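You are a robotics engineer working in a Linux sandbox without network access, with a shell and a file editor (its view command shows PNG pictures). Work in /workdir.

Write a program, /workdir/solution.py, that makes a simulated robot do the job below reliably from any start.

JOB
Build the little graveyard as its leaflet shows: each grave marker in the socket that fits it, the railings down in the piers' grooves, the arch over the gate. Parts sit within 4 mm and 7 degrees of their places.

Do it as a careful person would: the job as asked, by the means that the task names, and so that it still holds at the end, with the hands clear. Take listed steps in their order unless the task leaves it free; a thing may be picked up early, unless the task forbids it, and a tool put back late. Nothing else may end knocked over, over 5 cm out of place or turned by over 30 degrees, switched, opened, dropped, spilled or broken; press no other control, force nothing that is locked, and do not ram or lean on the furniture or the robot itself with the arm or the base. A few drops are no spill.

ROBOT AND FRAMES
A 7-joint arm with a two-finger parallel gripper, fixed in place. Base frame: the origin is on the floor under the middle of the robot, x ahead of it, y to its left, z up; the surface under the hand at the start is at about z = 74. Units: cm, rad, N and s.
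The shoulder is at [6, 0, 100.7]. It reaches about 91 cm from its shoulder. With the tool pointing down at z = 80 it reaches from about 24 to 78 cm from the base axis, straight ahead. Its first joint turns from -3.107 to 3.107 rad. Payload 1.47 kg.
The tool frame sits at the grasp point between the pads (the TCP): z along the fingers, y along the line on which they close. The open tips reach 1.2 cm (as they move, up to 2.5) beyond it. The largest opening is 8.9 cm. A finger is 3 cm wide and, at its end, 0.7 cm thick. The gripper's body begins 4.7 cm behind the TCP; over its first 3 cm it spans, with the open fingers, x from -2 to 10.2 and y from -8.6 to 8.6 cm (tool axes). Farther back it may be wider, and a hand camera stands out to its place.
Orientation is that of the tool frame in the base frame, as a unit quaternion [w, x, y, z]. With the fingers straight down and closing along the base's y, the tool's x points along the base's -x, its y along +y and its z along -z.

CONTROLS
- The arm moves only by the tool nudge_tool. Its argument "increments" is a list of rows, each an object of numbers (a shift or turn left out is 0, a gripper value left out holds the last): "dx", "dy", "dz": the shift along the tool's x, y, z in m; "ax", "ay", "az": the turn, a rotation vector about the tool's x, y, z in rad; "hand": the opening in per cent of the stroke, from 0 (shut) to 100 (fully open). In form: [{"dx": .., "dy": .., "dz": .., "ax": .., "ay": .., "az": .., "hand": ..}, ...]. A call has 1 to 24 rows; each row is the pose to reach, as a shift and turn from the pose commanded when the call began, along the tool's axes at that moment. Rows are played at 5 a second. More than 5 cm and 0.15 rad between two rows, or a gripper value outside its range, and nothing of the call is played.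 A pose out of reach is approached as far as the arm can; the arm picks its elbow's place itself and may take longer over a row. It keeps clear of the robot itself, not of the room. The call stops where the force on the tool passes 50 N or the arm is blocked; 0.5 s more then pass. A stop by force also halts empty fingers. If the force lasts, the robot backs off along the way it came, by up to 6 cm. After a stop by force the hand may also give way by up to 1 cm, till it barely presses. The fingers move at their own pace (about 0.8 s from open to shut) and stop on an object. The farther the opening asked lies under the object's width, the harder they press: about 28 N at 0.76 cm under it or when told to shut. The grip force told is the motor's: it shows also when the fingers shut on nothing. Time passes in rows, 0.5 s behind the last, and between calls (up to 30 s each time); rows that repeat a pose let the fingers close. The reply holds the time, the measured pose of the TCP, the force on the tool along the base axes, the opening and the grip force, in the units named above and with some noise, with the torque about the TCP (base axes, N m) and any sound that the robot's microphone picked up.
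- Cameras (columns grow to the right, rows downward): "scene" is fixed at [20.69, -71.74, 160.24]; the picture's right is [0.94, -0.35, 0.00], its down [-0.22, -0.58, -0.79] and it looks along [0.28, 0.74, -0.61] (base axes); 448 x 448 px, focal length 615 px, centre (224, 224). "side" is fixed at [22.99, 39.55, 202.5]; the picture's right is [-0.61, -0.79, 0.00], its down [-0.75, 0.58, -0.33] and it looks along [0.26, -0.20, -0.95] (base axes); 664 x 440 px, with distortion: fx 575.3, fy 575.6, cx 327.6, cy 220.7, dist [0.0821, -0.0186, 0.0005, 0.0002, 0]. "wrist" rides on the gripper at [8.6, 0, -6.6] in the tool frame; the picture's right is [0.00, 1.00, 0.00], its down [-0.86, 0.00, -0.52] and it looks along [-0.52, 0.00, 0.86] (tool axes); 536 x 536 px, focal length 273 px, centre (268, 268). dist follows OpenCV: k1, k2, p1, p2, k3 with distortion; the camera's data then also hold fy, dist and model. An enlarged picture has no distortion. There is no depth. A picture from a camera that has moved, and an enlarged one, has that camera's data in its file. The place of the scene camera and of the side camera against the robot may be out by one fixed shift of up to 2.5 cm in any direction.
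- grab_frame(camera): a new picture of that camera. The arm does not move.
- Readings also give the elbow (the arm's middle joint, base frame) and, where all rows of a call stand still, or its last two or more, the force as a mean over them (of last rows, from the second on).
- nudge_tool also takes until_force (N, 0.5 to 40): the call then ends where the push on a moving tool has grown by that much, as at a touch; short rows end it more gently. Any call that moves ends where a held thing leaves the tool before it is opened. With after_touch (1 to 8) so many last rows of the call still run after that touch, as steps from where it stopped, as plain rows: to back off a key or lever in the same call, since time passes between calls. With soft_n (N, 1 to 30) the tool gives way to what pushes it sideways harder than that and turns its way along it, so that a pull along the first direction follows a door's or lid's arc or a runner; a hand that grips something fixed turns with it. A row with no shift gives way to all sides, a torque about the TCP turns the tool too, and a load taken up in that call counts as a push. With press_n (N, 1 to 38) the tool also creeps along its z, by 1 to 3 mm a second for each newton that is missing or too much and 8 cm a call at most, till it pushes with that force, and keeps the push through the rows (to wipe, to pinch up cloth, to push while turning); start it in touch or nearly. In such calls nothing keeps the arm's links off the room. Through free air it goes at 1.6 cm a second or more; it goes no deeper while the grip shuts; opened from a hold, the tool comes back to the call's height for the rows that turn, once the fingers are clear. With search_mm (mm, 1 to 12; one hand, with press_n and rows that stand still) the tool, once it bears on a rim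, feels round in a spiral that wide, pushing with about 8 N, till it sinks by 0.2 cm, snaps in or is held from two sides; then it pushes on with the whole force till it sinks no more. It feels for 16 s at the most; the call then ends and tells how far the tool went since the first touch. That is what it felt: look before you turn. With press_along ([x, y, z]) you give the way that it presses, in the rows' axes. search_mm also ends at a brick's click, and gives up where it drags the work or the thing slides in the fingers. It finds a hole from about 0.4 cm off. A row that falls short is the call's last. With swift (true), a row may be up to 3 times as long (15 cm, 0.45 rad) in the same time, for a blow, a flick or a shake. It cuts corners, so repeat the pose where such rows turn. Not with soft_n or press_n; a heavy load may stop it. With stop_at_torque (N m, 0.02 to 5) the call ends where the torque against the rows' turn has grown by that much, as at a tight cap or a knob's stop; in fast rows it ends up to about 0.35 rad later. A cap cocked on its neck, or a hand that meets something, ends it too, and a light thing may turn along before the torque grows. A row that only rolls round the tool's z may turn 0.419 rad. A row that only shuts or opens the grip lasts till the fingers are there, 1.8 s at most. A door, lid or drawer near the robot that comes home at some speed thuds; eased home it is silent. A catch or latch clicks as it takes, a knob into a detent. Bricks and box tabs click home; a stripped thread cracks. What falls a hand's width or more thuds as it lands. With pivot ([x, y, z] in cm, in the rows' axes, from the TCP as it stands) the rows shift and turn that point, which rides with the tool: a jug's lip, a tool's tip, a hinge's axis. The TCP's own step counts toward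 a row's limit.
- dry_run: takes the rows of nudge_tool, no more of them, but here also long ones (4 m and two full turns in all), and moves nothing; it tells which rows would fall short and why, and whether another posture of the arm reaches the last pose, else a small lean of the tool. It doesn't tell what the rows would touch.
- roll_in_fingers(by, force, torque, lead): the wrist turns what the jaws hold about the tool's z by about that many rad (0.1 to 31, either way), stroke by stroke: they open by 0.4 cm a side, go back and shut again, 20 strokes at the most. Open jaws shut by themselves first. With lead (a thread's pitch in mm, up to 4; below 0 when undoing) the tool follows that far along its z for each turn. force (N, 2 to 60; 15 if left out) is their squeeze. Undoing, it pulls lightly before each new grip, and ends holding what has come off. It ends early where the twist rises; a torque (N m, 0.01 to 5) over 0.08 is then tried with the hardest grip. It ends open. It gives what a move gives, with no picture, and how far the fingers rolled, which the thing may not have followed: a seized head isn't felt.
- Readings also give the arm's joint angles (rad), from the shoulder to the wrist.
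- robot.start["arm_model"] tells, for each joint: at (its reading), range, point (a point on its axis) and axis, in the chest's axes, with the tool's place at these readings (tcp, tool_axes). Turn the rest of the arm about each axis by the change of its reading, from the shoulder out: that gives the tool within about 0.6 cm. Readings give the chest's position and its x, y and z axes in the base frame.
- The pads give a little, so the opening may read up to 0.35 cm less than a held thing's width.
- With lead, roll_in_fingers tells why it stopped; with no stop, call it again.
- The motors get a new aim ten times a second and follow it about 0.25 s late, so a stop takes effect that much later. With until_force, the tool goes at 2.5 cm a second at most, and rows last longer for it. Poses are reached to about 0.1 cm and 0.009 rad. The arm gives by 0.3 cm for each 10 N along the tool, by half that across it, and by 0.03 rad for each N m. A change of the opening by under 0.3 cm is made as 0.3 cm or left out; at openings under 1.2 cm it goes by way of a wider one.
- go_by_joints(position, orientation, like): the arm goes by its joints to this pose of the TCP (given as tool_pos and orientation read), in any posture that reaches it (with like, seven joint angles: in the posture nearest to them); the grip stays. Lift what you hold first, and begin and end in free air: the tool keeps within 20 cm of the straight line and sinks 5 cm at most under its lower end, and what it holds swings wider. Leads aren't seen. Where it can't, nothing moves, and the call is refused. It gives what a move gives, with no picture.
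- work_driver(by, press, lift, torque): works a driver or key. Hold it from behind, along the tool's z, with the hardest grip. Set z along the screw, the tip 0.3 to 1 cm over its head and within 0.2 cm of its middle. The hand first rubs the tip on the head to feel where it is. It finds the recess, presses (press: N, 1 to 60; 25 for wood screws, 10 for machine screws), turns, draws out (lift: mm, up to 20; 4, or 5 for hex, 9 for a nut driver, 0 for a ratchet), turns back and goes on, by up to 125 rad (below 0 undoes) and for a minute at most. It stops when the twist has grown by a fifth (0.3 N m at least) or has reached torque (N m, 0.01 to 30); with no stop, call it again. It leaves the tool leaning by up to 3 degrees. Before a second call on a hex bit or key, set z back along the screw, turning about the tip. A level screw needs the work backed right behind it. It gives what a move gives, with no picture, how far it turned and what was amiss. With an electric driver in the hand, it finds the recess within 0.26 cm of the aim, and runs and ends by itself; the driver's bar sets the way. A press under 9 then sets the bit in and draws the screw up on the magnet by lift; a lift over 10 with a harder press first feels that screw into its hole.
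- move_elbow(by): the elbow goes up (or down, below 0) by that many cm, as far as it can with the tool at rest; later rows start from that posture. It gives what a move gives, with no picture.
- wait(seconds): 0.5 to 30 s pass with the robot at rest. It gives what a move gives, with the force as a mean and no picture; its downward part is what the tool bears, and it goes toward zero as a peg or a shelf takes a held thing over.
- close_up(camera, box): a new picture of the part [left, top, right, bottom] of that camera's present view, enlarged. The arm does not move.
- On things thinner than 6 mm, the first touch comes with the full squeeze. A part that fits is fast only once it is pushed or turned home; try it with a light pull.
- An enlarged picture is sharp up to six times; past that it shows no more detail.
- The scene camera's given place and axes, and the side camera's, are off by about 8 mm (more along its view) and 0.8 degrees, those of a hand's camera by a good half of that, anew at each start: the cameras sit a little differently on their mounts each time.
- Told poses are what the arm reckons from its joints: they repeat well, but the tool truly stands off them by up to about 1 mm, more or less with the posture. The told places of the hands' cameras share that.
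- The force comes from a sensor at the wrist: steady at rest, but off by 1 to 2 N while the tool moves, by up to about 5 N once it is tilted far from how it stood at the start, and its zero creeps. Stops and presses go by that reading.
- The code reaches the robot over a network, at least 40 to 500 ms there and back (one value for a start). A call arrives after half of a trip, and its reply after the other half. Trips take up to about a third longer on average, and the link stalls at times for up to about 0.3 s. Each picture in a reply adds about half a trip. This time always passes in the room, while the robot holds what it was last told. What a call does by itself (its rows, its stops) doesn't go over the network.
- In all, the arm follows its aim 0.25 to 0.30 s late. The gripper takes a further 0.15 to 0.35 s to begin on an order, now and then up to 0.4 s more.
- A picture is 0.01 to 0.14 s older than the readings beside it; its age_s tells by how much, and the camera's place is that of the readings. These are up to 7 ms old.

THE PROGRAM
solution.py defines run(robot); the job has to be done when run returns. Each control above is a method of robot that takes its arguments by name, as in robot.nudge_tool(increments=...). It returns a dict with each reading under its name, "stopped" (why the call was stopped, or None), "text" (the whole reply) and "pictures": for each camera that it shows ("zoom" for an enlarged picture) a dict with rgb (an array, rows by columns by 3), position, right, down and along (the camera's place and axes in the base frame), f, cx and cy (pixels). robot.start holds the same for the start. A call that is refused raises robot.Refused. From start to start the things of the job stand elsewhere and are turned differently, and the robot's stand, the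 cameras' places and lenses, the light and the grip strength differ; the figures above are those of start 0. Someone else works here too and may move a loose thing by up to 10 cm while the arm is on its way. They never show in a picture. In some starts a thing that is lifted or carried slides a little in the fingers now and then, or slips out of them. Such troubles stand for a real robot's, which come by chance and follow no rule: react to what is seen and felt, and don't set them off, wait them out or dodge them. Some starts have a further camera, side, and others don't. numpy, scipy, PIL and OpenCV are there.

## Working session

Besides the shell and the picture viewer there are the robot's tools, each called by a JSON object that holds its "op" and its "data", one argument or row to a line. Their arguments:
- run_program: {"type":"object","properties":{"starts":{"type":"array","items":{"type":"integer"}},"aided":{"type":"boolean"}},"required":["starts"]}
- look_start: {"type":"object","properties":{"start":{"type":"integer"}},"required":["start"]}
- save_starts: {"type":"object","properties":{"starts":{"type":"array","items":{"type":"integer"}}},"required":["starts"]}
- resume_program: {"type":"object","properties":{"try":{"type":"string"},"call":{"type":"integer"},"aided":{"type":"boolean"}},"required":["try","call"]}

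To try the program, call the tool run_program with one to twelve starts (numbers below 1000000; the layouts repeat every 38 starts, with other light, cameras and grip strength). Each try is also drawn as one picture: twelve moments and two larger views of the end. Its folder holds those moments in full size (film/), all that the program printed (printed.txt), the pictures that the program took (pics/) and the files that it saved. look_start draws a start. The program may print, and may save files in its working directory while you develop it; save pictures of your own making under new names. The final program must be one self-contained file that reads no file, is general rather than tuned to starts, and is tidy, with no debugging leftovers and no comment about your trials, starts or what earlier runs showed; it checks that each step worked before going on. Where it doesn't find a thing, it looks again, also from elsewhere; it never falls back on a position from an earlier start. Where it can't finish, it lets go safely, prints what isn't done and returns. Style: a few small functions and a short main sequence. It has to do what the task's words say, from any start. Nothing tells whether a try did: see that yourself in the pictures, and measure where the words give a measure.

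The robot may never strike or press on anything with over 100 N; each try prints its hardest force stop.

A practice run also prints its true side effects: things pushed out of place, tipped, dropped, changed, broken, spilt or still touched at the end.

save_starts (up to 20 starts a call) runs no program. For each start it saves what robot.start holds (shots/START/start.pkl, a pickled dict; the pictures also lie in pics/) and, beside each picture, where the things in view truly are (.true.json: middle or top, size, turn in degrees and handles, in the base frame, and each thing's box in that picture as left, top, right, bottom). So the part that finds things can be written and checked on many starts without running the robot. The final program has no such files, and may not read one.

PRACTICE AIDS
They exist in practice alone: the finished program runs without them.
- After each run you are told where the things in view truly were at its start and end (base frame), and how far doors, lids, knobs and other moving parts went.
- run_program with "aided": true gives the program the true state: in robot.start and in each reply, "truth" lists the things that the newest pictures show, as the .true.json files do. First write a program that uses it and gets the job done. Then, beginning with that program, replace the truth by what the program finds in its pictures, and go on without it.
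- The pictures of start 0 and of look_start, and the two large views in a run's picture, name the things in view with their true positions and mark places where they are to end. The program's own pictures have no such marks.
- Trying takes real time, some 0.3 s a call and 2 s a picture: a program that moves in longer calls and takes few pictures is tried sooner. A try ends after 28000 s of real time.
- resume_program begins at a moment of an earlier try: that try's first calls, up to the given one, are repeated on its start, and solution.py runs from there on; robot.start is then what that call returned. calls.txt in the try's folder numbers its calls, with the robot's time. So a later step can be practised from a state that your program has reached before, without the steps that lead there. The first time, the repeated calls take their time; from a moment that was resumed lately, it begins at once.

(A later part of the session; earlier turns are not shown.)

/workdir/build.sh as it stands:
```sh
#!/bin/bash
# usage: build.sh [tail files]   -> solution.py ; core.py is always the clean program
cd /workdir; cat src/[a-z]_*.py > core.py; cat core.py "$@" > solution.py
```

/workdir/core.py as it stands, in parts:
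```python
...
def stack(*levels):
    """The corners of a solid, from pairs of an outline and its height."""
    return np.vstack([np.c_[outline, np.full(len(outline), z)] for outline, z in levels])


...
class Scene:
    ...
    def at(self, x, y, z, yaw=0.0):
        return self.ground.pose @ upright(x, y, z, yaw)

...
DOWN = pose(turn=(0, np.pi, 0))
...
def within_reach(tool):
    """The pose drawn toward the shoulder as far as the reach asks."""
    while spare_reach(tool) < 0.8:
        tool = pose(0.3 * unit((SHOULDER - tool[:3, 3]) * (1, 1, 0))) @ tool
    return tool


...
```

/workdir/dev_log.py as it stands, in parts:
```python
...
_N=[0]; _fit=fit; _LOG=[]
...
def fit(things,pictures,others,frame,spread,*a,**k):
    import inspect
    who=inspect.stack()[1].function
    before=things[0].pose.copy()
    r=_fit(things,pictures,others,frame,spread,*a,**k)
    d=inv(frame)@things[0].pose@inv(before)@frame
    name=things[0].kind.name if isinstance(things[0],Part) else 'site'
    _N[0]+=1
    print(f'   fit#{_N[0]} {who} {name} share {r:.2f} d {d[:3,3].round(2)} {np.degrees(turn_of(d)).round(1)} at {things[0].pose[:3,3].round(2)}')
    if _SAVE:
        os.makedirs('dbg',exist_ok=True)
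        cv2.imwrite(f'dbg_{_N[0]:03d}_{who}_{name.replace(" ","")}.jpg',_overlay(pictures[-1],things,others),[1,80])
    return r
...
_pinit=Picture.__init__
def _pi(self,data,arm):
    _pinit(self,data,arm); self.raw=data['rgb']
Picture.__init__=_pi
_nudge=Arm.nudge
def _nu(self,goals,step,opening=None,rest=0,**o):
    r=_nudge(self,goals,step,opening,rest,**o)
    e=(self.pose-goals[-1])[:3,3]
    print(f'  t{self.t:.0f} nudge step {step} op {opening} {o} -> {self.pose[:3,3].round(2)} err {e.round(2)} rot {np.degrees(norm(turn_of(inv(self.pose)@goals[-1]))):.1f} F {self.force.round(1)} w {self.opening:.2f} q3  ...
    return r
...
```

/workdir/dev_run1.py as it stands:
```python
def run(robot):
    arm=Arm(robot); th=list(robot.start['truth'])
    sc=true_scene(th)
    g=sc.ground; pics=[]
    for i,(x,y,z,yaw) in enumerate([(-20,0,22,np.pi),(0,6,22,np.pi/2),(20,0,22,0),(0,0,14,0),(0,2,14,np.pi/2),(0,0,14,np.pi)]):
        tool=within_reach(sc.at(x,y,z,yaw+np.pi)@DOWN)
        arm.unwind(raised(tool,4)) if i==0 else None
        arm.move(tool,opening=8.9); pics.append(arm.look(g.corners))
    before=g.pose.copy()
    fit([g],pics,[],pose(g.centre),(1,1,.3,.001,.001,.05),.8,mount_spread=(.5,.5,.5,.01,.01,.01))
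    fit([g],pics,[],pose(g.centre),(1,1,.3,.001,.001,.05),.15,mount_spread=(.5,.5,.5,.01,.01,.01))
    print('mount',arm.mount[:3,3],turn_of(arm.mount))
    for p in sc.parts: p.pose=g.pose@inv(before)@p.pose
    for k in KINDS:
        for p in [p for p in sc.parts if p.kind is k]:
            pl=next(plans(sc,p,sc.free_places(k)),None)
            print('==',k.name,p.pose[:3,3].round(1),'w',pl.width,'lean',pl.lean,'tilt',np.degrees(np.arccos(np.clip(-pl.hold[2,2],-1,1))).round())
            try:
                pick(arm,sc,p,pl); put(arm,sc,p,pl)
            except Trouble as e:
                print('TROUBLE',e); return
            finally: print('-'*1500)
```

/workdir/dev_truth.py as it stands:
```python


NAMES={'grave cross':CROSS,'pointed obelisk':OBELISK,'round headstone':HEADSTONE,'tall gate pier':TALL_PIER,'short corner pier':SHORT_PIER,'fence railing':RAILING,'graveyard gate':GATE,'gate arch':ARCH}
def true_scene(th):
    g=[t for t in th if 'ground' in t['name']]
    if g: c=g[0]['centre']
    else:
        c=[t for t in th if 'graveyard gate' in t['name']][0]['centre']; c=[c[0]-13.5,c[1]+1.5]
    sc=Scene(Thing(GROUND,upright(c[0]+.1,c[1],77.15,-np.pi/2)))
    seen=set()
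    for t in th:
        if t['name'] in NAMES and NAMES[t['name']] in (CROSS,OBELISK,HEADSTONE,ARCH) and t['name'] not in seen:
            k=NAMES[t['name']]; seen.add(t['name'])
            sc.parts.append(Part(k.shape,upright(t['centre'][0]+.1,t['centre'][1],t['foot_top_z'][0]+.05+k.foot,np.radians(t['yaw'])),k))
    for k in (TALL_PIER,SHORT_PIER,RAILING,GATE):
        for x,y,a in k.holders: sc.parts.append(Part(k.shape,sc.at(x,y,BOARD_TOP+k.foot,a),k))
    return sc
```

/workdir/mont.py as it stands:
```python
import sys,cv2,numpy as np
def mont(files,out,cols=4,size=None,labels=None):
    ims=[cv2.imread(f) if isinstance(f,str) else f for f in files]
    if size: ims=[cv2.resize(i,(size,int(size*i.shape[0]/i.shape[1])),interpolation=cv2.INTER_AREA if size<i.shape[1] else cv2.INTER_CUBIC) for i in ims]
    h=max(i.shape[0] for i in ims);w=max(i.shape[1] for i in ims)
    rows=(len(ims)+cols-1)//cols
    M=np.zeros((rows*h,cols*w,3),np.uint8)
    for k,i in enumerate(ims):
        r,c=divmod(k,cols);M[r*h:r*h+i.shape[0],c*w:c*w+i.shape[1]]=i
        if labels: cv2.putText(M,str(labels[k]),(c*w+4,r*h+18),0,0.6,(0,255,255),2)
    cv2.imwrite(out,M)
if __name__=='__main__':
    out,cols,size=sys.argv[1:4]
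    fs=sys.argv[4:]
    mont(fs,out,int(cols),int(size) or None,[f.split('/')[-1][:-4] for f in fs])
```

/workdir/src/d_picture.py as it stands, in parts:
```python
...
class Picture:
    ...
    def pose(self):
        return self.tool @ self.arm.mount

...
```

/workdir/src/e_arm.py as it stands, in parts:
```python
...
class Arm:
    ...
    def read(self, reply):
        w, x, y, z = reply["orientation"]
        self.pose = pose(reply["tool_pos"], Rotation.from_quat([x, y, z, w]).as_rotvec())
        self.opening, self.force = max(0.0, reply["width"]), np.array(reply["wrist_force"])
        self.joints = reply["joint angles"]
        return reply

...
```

View /workdir/runs/009_start0/film.png

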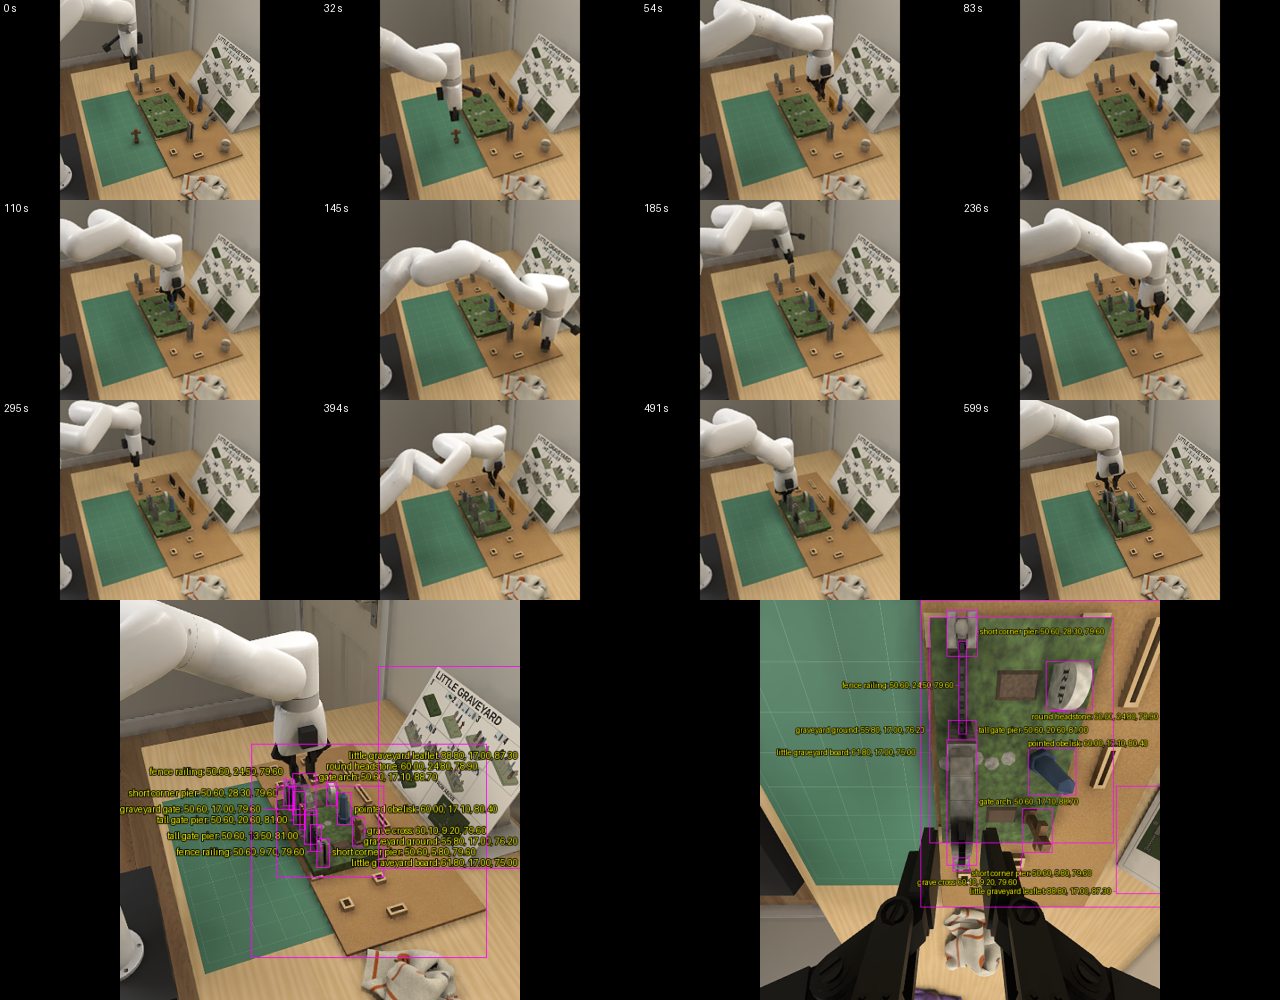

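```bash
cd /workdir; grep -v -e '^---' -e 'step 3.5' runs/009_start0/printed.txt | grep -e '==' -e TOUCH -e 'slide' -e mount -e 'op 0' -e 'stopped' -e 'aim site' -e confirm| cut -c1-150 | sed 's/nudge step//; s/{.until_force.: \([0-9.]*\)}/uf\1/; s/op None//; s/q3.*q7 [-0-9.]*//'
```

```text
mount [ 8.27922592 -0.04618231 -6.00002209] [-0.42230286 -0.42095347  1.52331272]
== cross [39.6  6.1 75.4] w 1.0 lean 0.0 tilt 0.0
   fit#3 confirm cross share 0.96 d [-0.01  0.01 -0.03] [ 0.1  0.2 -0.1] at [39.54  6.1  75.34]
   fit#4 confirm cross share 0.97 d [-0.02 -0.   -0.02] [0. 0. 0.] at [39.5   6.12 75.32]
  t45  1 op 0 {} -> [39.52  6.13 81.49] err [0. 0. 0.] rot 0.0 F [-0.1 -0.2  0. ] w 0.99   
   slide [-0.01  0.    0.  ] [-0.  -0.  -0.1]
   slide [ 0.03 -0.   -0.03] [0.  0.1 0. ]
   fit#7 aim site share 0.92 d [ 0.07 -0.03 -0.  ] [-0.  0.  0.] at [55.77 16.96 76.88]
  t73  0.1  uf10 -> [60.02  9.12 83.04] err [ 0.04 -0.04  0.78] rot 0.1 F [-0.5 -0.2  0.7] w 0.99  st
   fit#8 confirm cross share 0.94 d [-0.    0.   -0.01] [-0.   0.2 -0. ] at [60.03  9.16 76.89]
== obelisk [73.1 14.3 76.3] w 1.7 lean 0.0 tilt 0.0
   fit#9 confirm obelisk share 0.91 d [-0.04  0.02 -0.02] [0.1 0.3 0.4] at [73.12 14.22 76.3 ]
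   fit#10 confirm obelisk share 0.78 d [ 0.01  0.01 -0.05] [-0.   0.3 -0.9] at [73.03 14.2  76.25]
  t98  1 op 0 {} -> [73.07 14.2  82.71] err [0.   0.   0.01] rot 0.0 F [-0.1 -0.1  0.1] w 1.68   
   slide [ 0.08  0.01 -0.04] [ 0.2 -0.3  0. ]
   slide [-0.03 -0.    0.01] [0.  0.3 0.1]
   fit#13 aim site share 0.95 d [ 0.    0.01 -0.01] [-0.  0.  0.] at [55.81 17.02 76.87]
  t123  0.1  uf10 -> [60.   17.05 83.35] err [0.01 0.05 0.81] rot 0.3 F [-0.5 -0.6  0.5] w 1.68  stop
   fit#14 confirm obelisk share 0.95 d [-0.01  0.    0.01] [-0.1  0.2 -0.8] at [60.   17.04 76.89]
== headstone [ 70.5 -12.1  76.4] w 1.2 lean 0.0 tilt 0.0
   fit#15 confirm headstone share 1.00 d [-0.06  0.03 -0.03] [ 0.1  0.1 -0.5] at [ 70.42 -12.18  76.34]
   fit#16 confirm headstone share 0.97 d [-0.04  0.03 -0.07] [ 0.1  0.1 -0.1] at [ 70.38 -12.17  76.27]
  t147  1 op 0 {} -> [ 70.37 -12.19  81.26] err [0.   0.   0.02] rot 0.0 F [-0.2  0.   0.1] w 1.20   
   slide [0.01 0.01 0.1 ] [-0.  -0.1 -0.3]
   slide [-0.01  0.02  0.01] [ 0.1  0.2 -0.4]
   fit#19 aim site share 0.96 d [-0.02  0.02  0.01] [-0.  0.  0.] at [55.82 17.05 76.88]
  t175  0.1  uf10 -> [60.03 24.86 81.9 ] err [ 0.02 -0.01  0.82] rot 0.3 F [-0.3 -0.1  0.9] w 1.20  st
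   fit#20 confirm headstone share 1.00 d [-0.01 -0.    0.01] [-0.   0.1  0.3] at [60.03 24.84 76.88]
== tall pier [60.7 45.5 76.2] w 2.0 lean 0.0 tilt 12.0
   fit#21 confirm tall pier share 0.94 d [ 0.01 -0.    0.04] [ 0.1 -0.  -0. ] at [60.81 45.54 76.26]
   fit#22 confirm tall pier share 0.97 d [0.02 0.01 0.01] [ 0.1 -0.   0. ] at [60.81 45.53 76.27]
  t201  1 op 0 {} -> [60.49 45.56 84.59] err [0. 0. 0.] rot 0.0 F [ 0.2 -0.1  0.2] w 2.01   
   slide [-0.01 -0.    0.05] [-0.2 -0.3  0. ]
   slide [ 0.01 -0.   -0.  ] [0.  0.1 0.1]
   fit#25 aim site share 0.98 d [ 0.02 -0.02 -0.  ] [ 0. -0.  0.] at [55.81 17.05 76.87]
  t228  0.1  uf10 -> [50.65 20.33 85.23] err [ 0.06 -0.01  0.87] rot 0.2 F [-0.1  0.3  0.8] w 2.01  s
   fit#26 confirm tall pier share 0.95 d [-0.02 -0.    0.03] [ 0.3  0.1 -1.3] at [50.64 20.63 76.89]
== tall pier [60.3 -1.5 76.3] w 2.0 lean 0.0 tilt 0.0
   fit#27 confirm tall pier share 0.95 d [-0.03 -0.04 -0.02] [ 0.1  0.2 -2.1] at [60.3 -1.5 76.3]
   fit#28 confirm tall pier share 0.95 d [-0.02 -0.03 -0.03] [ 0.2  0.1 -0.6] at [60.28 -1.49 76.27]
  t246  1 op 0 {} -> [60.32 -1.52 84.6 ] err [0.   0.   0.03] rot 0.1 F [0.1 0.3 0.5] w 2.01   
   slide [0.02 0.02 0.02] [ 0.4 -0.1 -0.2]
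   slide [ 0.01  0.   -0.  ] [-0.  -0.  -0.1]
   fit#31 aim site share 0.94 d [0.   0.03 0.02] [0.  0.  0.1] at [55.82 17.03 76.89]
  t264  0.1  uf8 -> [50.62 13.38 86.71] err [ 0.02 -0.02  0.51] rot 0.5 F [-0.6 -0.1  0.7] w 2.01  st
   slide [ 0.01 -0.   -0.01] [-0.1 -0.  -0. ]
   fit#33 aim site share 0.91 d [ 0.03 -0.    0.02] [0.  0.  0.1] at [55.79 17.   76.89]
  t277  0.1  uf10 -> [50.59 13.33 85.24] err [ 0.02 -0.03  0.85] rot 0.1 F [-0.2  0.4  0.3] w 2.01  s
   fit#34 confirm tall pier share 0.92 d [-0.02  0.02  0.02] [ 0.2  0.2 -0.9] at [50.62 13.37 76.9 ]
== short pier [51.7 45.  76.2] w 2.0 lean 0.0 tilt 0.0
   fit#35 confirm short pier share 0.98 d [ 0.04 -0.01  0.03] [ 0.1 -0.1  0.1] at [51.77 45.01 76.23]
   fit#36 confirm short pier share 0.97 d [ 0.03 -0.    0.01] [ 0.  -0.1  0. ] at [51.77 45.   76.24]
  t307  1 op 0 {} -> [51.77 45.05 82.08] err [-0.01  0.    0.01] rot 0.0 F [0.1 0.3 0.2] w 2.01   
   slide [ 0.02  0.   -0.01] [ 0.1 -0.5 -0. ]
   slide [ 0.    0.   -0.01] [-0.   0.1 -0. ]
   fit#39 aim site share 0.93 d [-0.03 -0.03  0.01] [-0.  0. -0.] at [55.82 16.99 76.88]
  t329  0.1  uf10 -> [50.55 28.15 82.73] err [-0.02 -0.02  0.91] rot 0.1 F [0.1 0.9 0.9] w 2.01  stopp
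   fit#40 confirm short pier share 0.96 d [0.   0.04 0.05] [0.3 0.  0.1] at [50.62 28.16 76.89]
== short pier [51.2 37.5 76.2] w 2.0 lean 0.0 tilt 0.0
   fit#41 confirm short pier share 0.96 d [-0.03 -0.01  0.02] [ 0.2  0.1 -2.1] at [51.28 37.52 76.25]
   fit#42 confirm short pier share 0.97 d [-0.    0.03  0.02] [ 0.1  0.  -0.1] at [51.3  37.48 76.26]
  t352  1 op 0 {} -> [51.29 37.48 82.09] err [ 0.    0.   -0.01] rot 0.0 F [-0.3  0.2  0.3] w 2.01   
   slide [ 0.04 -0.01  0.02] [-0.3 -0.9  0.1]
   slide [ 0.   -0.01 -0.01] [-0.   0.2  0.2]
   fit#45 aim site share 0.98 d [-0.   -0.02 -0.01] [-0.  0.  0.] at [55.77 17.03 76.87]
  t377  0.1  uf10 -> [50.65  5.76 82.75] err [ 0.04 -0.03  0.86] rot 0.1 F [-0.4  0.3  1. ] w 2.01  s
   fit#46 confirm short pier share 0.95 d [0.   0.02 0.03] [ 0.1  0.2 -0.2] at [50.62  5.78 76.92]
== railing [69.2 38.6 74.7] w 0.5 lean 0.0 tilt 12.0
   fit#47 confirm railing share 0.92 d [ 0.   -0.01 -0.01] [ 0.3 -0.2 -0. ] at [69.33 38.56 74.65]
   fit#48 confirm railing share 0.92 d [ 0.01 -0.01 -0.03] [ 0.1 -0.   0.1] at [69.32 38.6  74.62]
  t404  1 op 0 {} -> [69.33 38.29 79.92] err [0.   0.   0.01] rot 0.0 F [0.  0.4 0.4] w 0.39   
   slide [-0.15  0.02  0.1 ] [ 0.1 -0.9 -0.4]
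   slide [-0.01  0.03 -0.  ] [ 0.1 -0.  -0.6]
   fit#51 aim site share 0.81 d [-0.03  0.02  0.02] [0.1 0.  0.1] at [55.8  17.07 76.9 ]
   slide [ 0.01  0.   -0.01] [-0.1  0.3 -0.1]
   fit#53 aim site share 0.79 d [-0.1   0.    0.03] [ 0.1 -0.1  0. ] at [55.79 17.12 76.9 ]
  t435  0.1  uf10 -> [50.55  9.5  82.13] err [ 0.01 -0.06  0.57] rot 0.3 F [ 0.2 -0.7  0.8] w 0.39  st
   fit#54 confirm railing share 0.85 d [ 0.02 -0.01 -0.03] [ 0.  -0.1 -0.1] at [50.62  9.76 76.85]
== railing [69.3 26.6 74.7] w 0.5 lean 0.0 tilt 0.0
   fit#55 confirm railing share 0.79 d [-0.02  0.06  0.02] [0.1 0.1 0.2] at [69.32 26.55 74.7 ]
   fit#56 confirm railing share 0.76 d [-0.01 -0.05 -0.02] [ 0.   0.1 -0.3] at [69.29 26.57 74.68]
  t461  1 op 0 {} -> [69.29 26.59 80.03] err [ 0.    0.   -0.01] rot 0.0 F [-0.3  0.2  0.1] w 0.39   
   slide [-0.28 -0.    0.24] [ 0.  -0.3  0.1]
   slide [ 0.02  0.   -0.02] [ 0.  -0.1 -0.1]
   fit#59 aim site share 0.75 d [ 0.01 -0.01 -0.01] [0.  0.1 0.1] at [55.8  17.03 76.86]
   slide [ 0.03 -0.01 -0.02] [-0.   0.2  0.1]
   fit#61 aim site share 0.75 d [0.01 0.02 0.  ] [0.1 0.  0.2] at [55.83 17.04 76.88]
  t491  0.1  uf10 -> [50.62 24.61 82.27] err [ 0.04 -0.04  0.66] rot 0.3 F [-0.6 -0.7  0.7] w 0.39  st
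   fit#62 confirm railing share 0.80 d [-0.   -0.02 -0.01] [ 0.1 -0.   0.3] at [50.63 24.58 76.84]
== gate [69.3 15.6 76.1] w 0.5 lean 0.0 tilt 0.0
   fit#63 confirm gate share 0.92 d [ 0.02  0.01 -0.02] [-0.  -0.   0.1] at [69.32 15.56 76.09]
   fit#64 confirm gate share 0.97 d [ 0.   -0.06 -0.06] [-0.   0.2 -0.1] at [69.34 15.5  76.03]
  t517  1 op 0 {} -> [69.4  15.58 82.43] err [-0.01  0.    0.  ] rot 0.0 F [-0.2  0.4  0.2] w 0.39   
   slide [-0.11  0.01  0.13] [ 0.1  0.4 -0.2]
   slide [-0.02 -0.01  0.01] [-0.  -0.   0.1]
   fit#67 aim site share 0.78 d [-0.07  0.02  0.  ] [0.  0.  0.1] at [55.82 17.11 76.88]
   slide [-0.13  0.    0.1 ] [0.  0.3 0. ]
   fit#69 aim site share 0.91 d [0.03 0.   0.02] [-0.   0.1  0.1] at [55.8  17.01 76.89]
  t544  0.1  uf10 -> [50.59 17.19 83.45] err [ 0.01 -0.06  0.77] rot 0.3 F [ 1.2 -1.2  1. ] w 0.39  st
   fit#70 confirm gate share 0.93 d [0.01 0.01 0.  ] [-0.  -0.1 -0.1] at [50.46 16.97 76.87]
== arch [73.1  4.5 74.7] w 1.4 lean 0.0 tilt 0.0
   fit#71 confirm arch share 0.95 d [-0.04 -0.   -0.04] [ 0.2 -0.  -0.3] at [73.09  4.4  74.7 ]
   fit#72 confirm arch share 0.93 d [-0.02 -0.   -0.01] [ 0.1 -0.1 -0.1] at [73.08  4.43 74.69]
  t572  1 op 0 {} -> [73.15  4.41 80.55] err [0.   0.   0.01] rot 0.5 F [0.  0.3 0.3] w 1.41   
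   slide [-0.11 -0.    0.01] [-0.2 -0.1 -0.2]
   slide [ 0.04 -0.   -0.03] [-0.  -0.3 -0.1]
   fit#75 aim site share 0.75 d [-0.02  0.   -0.  ] [-0.   0.   0.1] at [55.79 17.06 76.87]
  t594  0.1  uf10 -> [50.56 17.16 91.24] err [-0.01  0.03  0.81] rot 0.3 F [0.1 0.1 0.8] w 1.41  stopp
   fit#76 confirm arch share 0.88 d [-0.    0.01  0.01] [0.2 0.2 0.1] at [50.57 17.03 85.37]
```

```bash
cd /workdir && python mont.py v/a.png 3 660 runs/009_start0/dbg_0{55,56,58,59,60,61}*.jpg; python mont.py v/b.png 3 660 runs/009_start0/dbg_0{64,66,68,72,74,75}*.jpg
```

```text
(no output)
```

View /workdir/v/a.png

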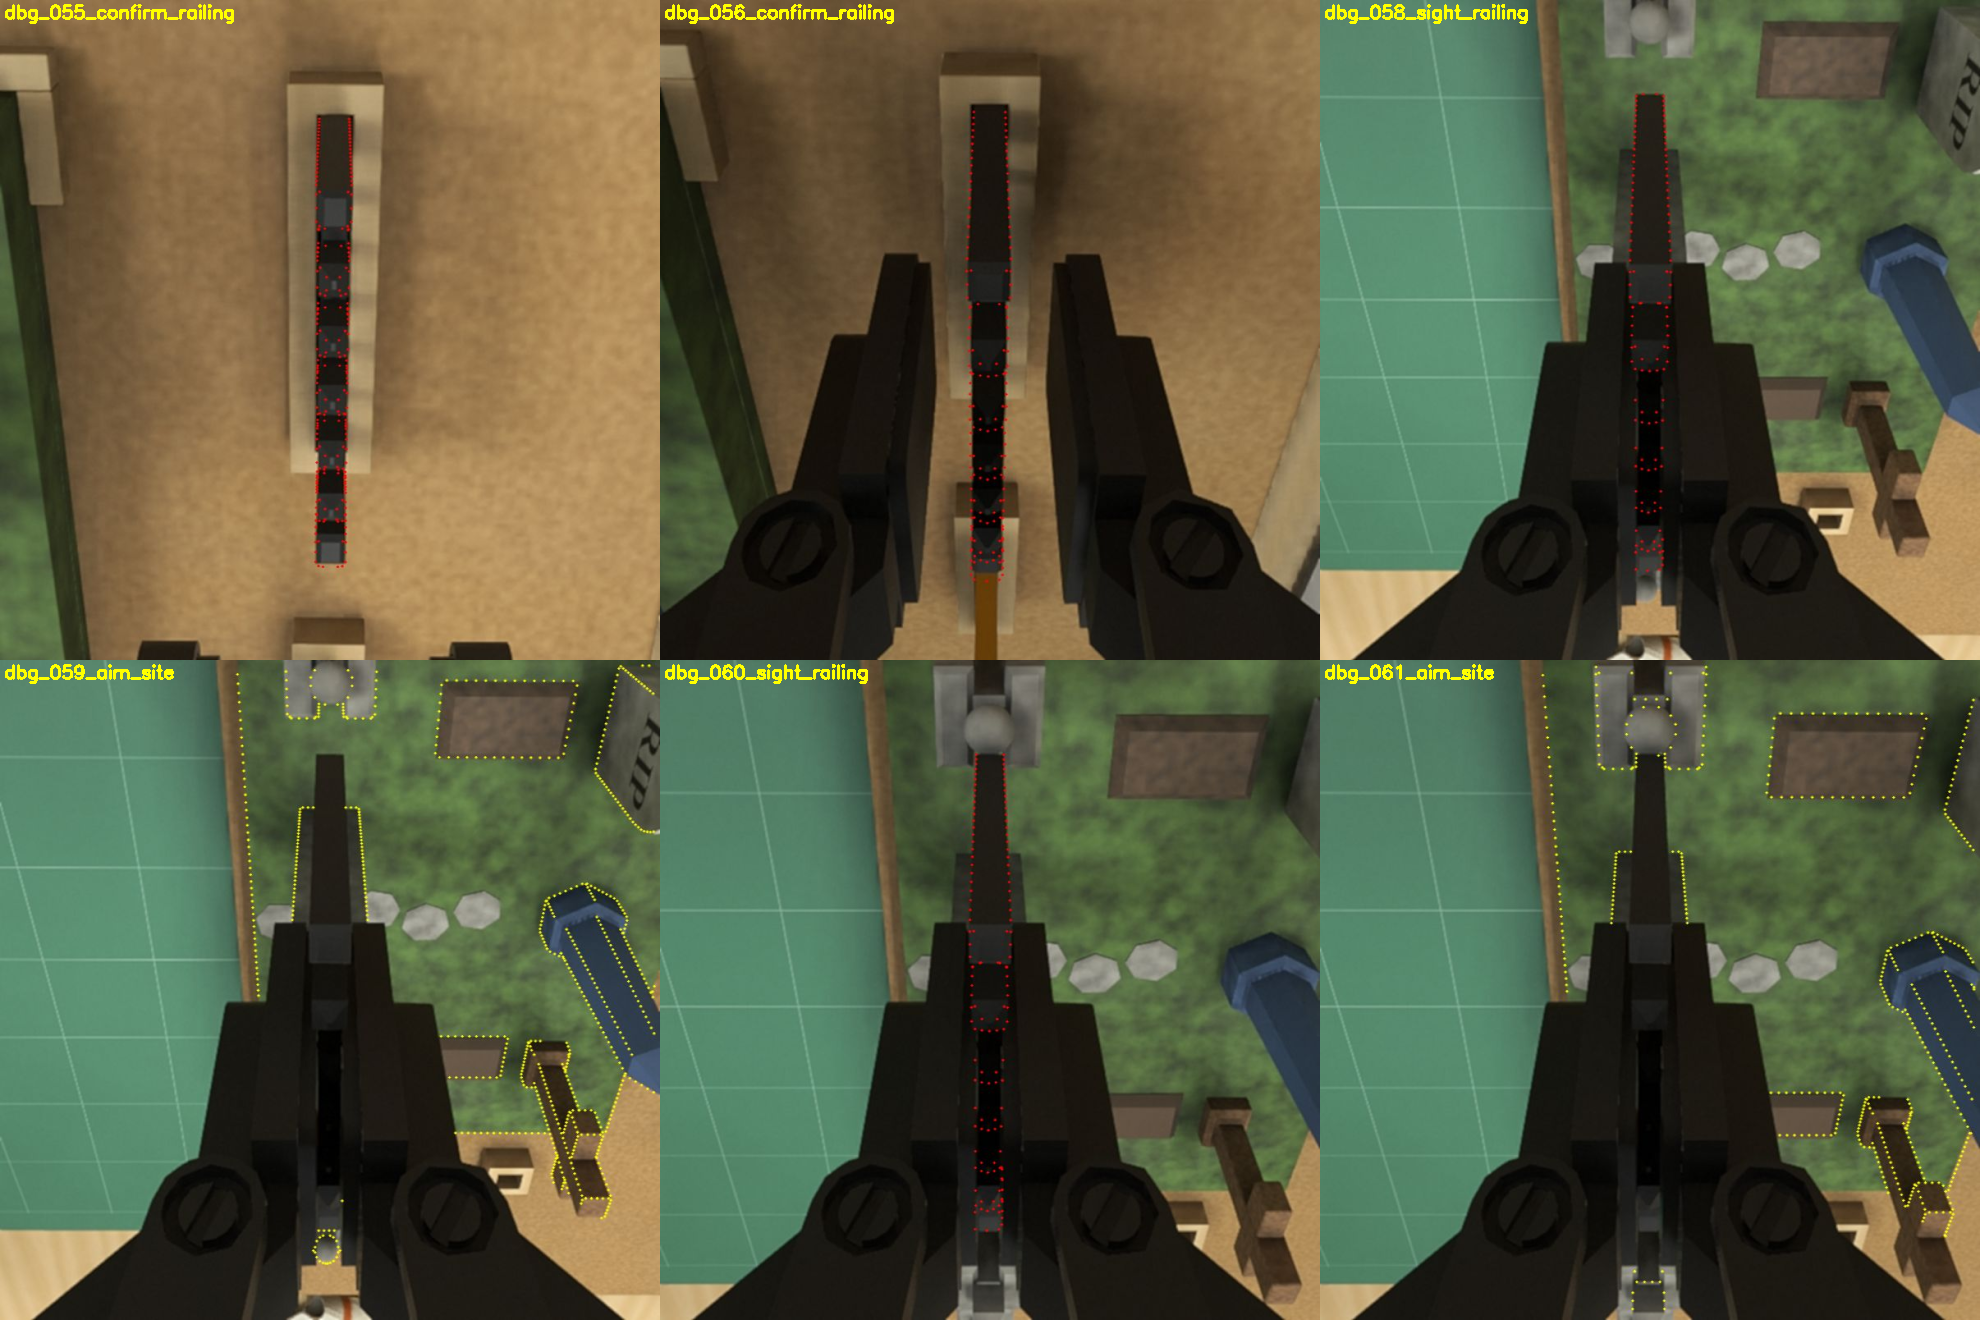

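View /workdir/v/b.png

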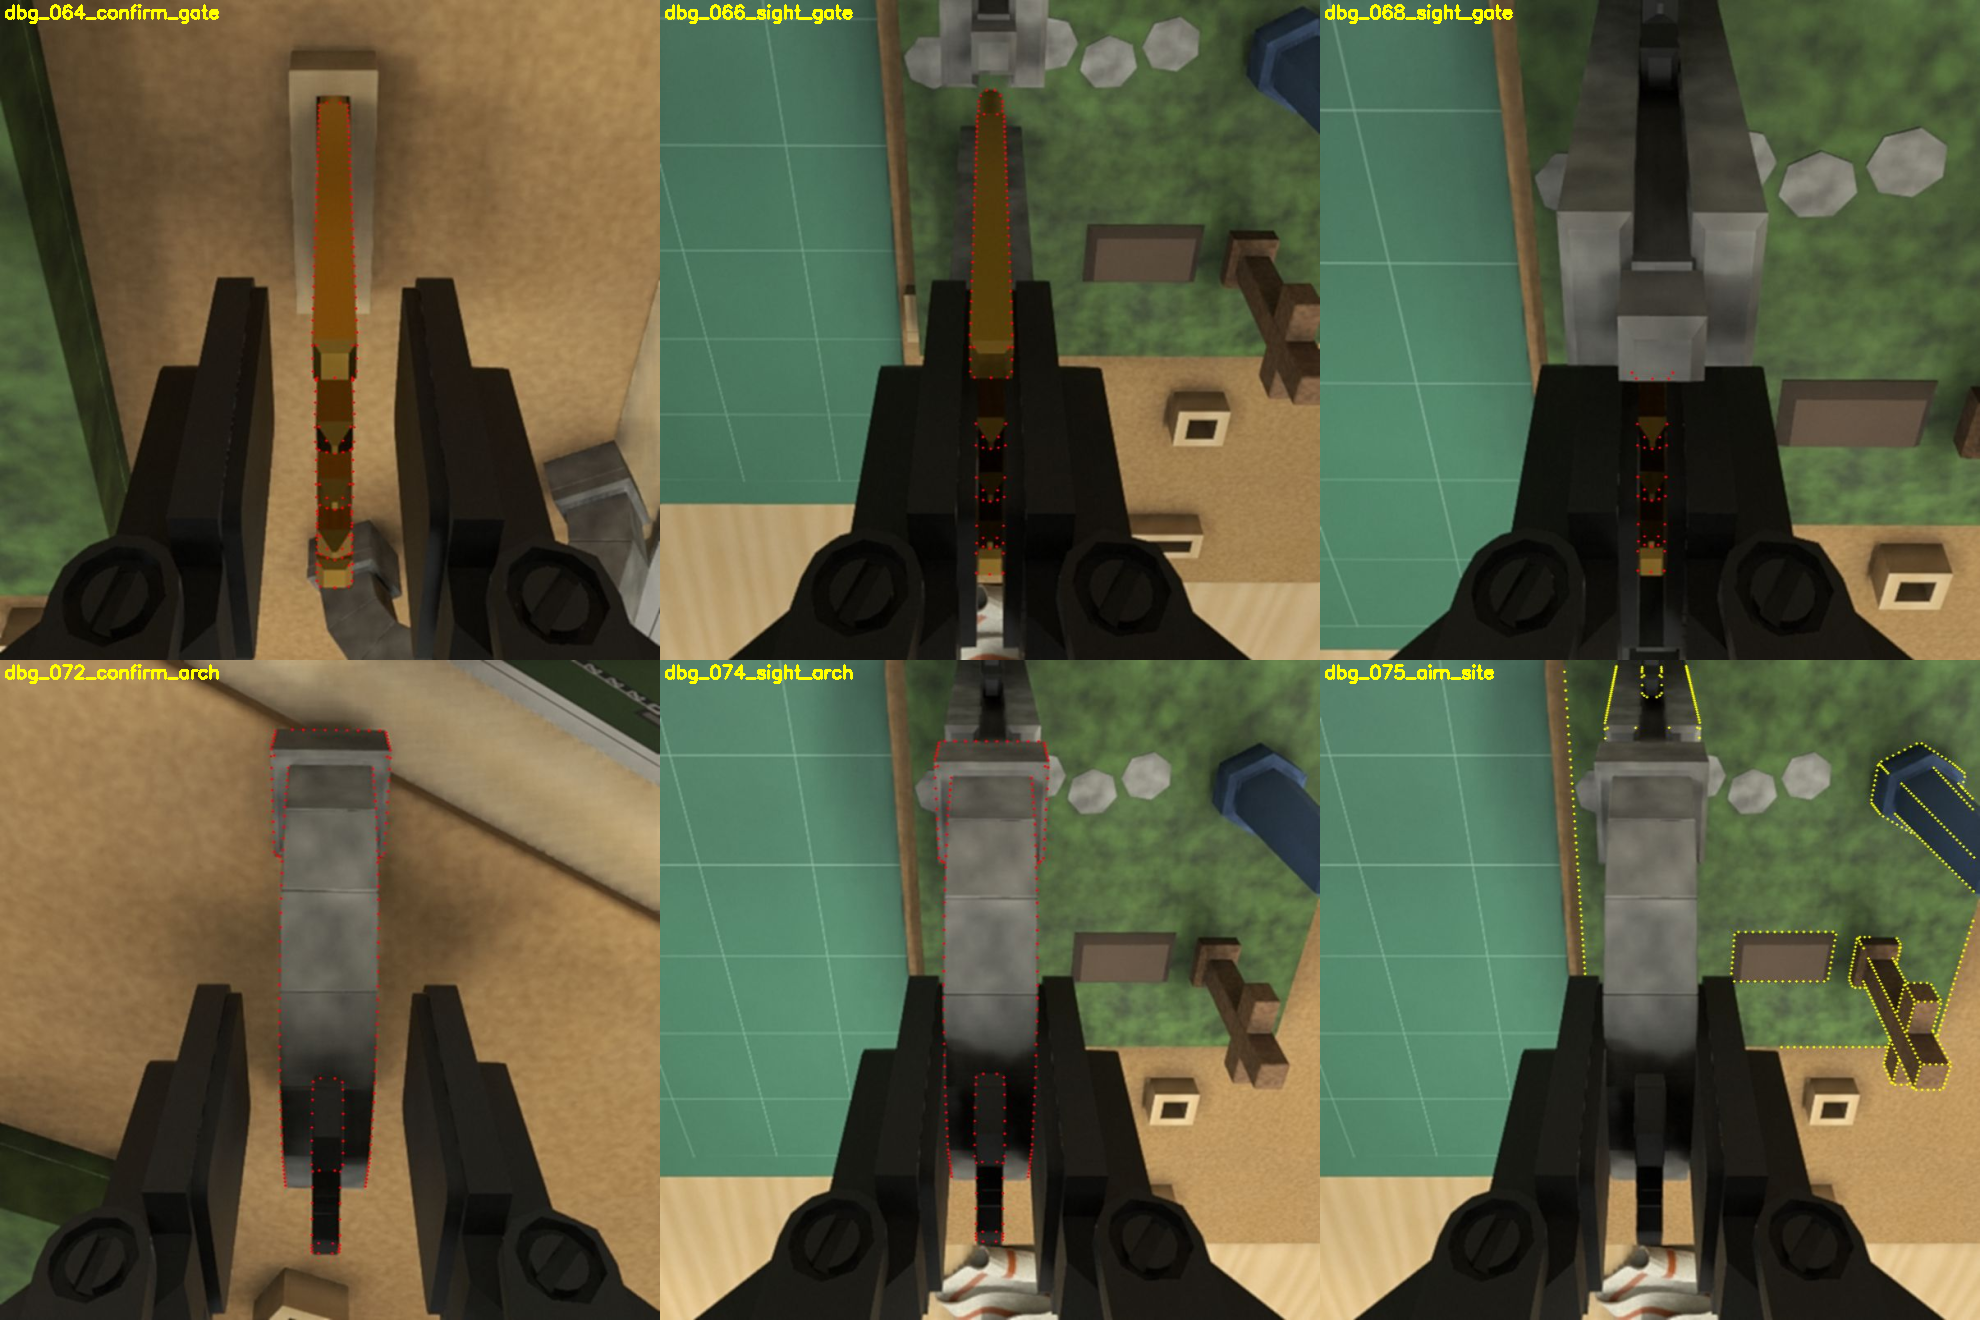

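```bash
cd /workdir && python - <<'E'
p='/workdir/dev_log.py'; s=open(p).read()
s=s.replace("    _pinit(self,data,arm); self.raw=data['rgb']\n","""    _pinit(self,data,arm); self.raw=data['rgb']
    import inspect
    _LOG.append(dict(tool=arm.pose,opening=arm.opening,mount=arm.mount,who=[f.function for f in inspect.stack()[2:6]],n=_N[0],t=arm.t,data={k:(cv2.imencode('.png',v)[1] if k=='rgb' else v) for k,v in data.items()}))
""")
s=s.replace("        os.makedirs('dbg',exist_ok=True)\n","")
s+='''
def dump():
    pickle.dump(_LOG,open('log.pkl','wb')); print('-'*1400)
'''
open(p,'w').write(s)
p='/workdir/dev_run1.py'; s=open(p).read()
s=s.replace("""(0,0,14,np.pi)]):
        tool=within_reach(sc.at(x,y,z,yaw+np.pi)@DOWN)""","""(0,0,14,np.pi)]):
        tool=within_reach(sc.at(x,y,z,yaw+np.pi)@DOWN@pose(turn=[(0,0,0),(0,0,0),(0,0,0),(0,-.4,0),(0.3,0,0),(0,.3,0)][i]))""")
s=s.replace("""                print('TROUBLE',e); return
            finally: print('-'*1500)""","""                print('TROUBLE',e); r=robot.grab_frame(camera='scene'); print([t for t in r['truth'] if NAMES.get(t['name']) is k]); return dump()
    dump()""")
open(p,'w').write(s)
E
cat > show.sh <<'E'
#!/bin/bash
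grep -v -e '^---' $1/printed.txt | grep -e '==' -e TOUCH -e 'slide' -e mount -e 'op 0' -e 'stopped' -e 'aim site' -e confirm -e TROUBLE -e '^\[' -e sound | sed 's/nudge step//; s/{.until_force.: \([0-9.]*\)}/uf\1/; s/op None//; s/q3.*q7 [-0-9.]*//' | cut -c1-${2:-150}
E
chmod +x show.sh; ./build.sh dev_truth.py dev_log.py dev_run1.py; python -c "import solution"
```

```text
(no output)
```

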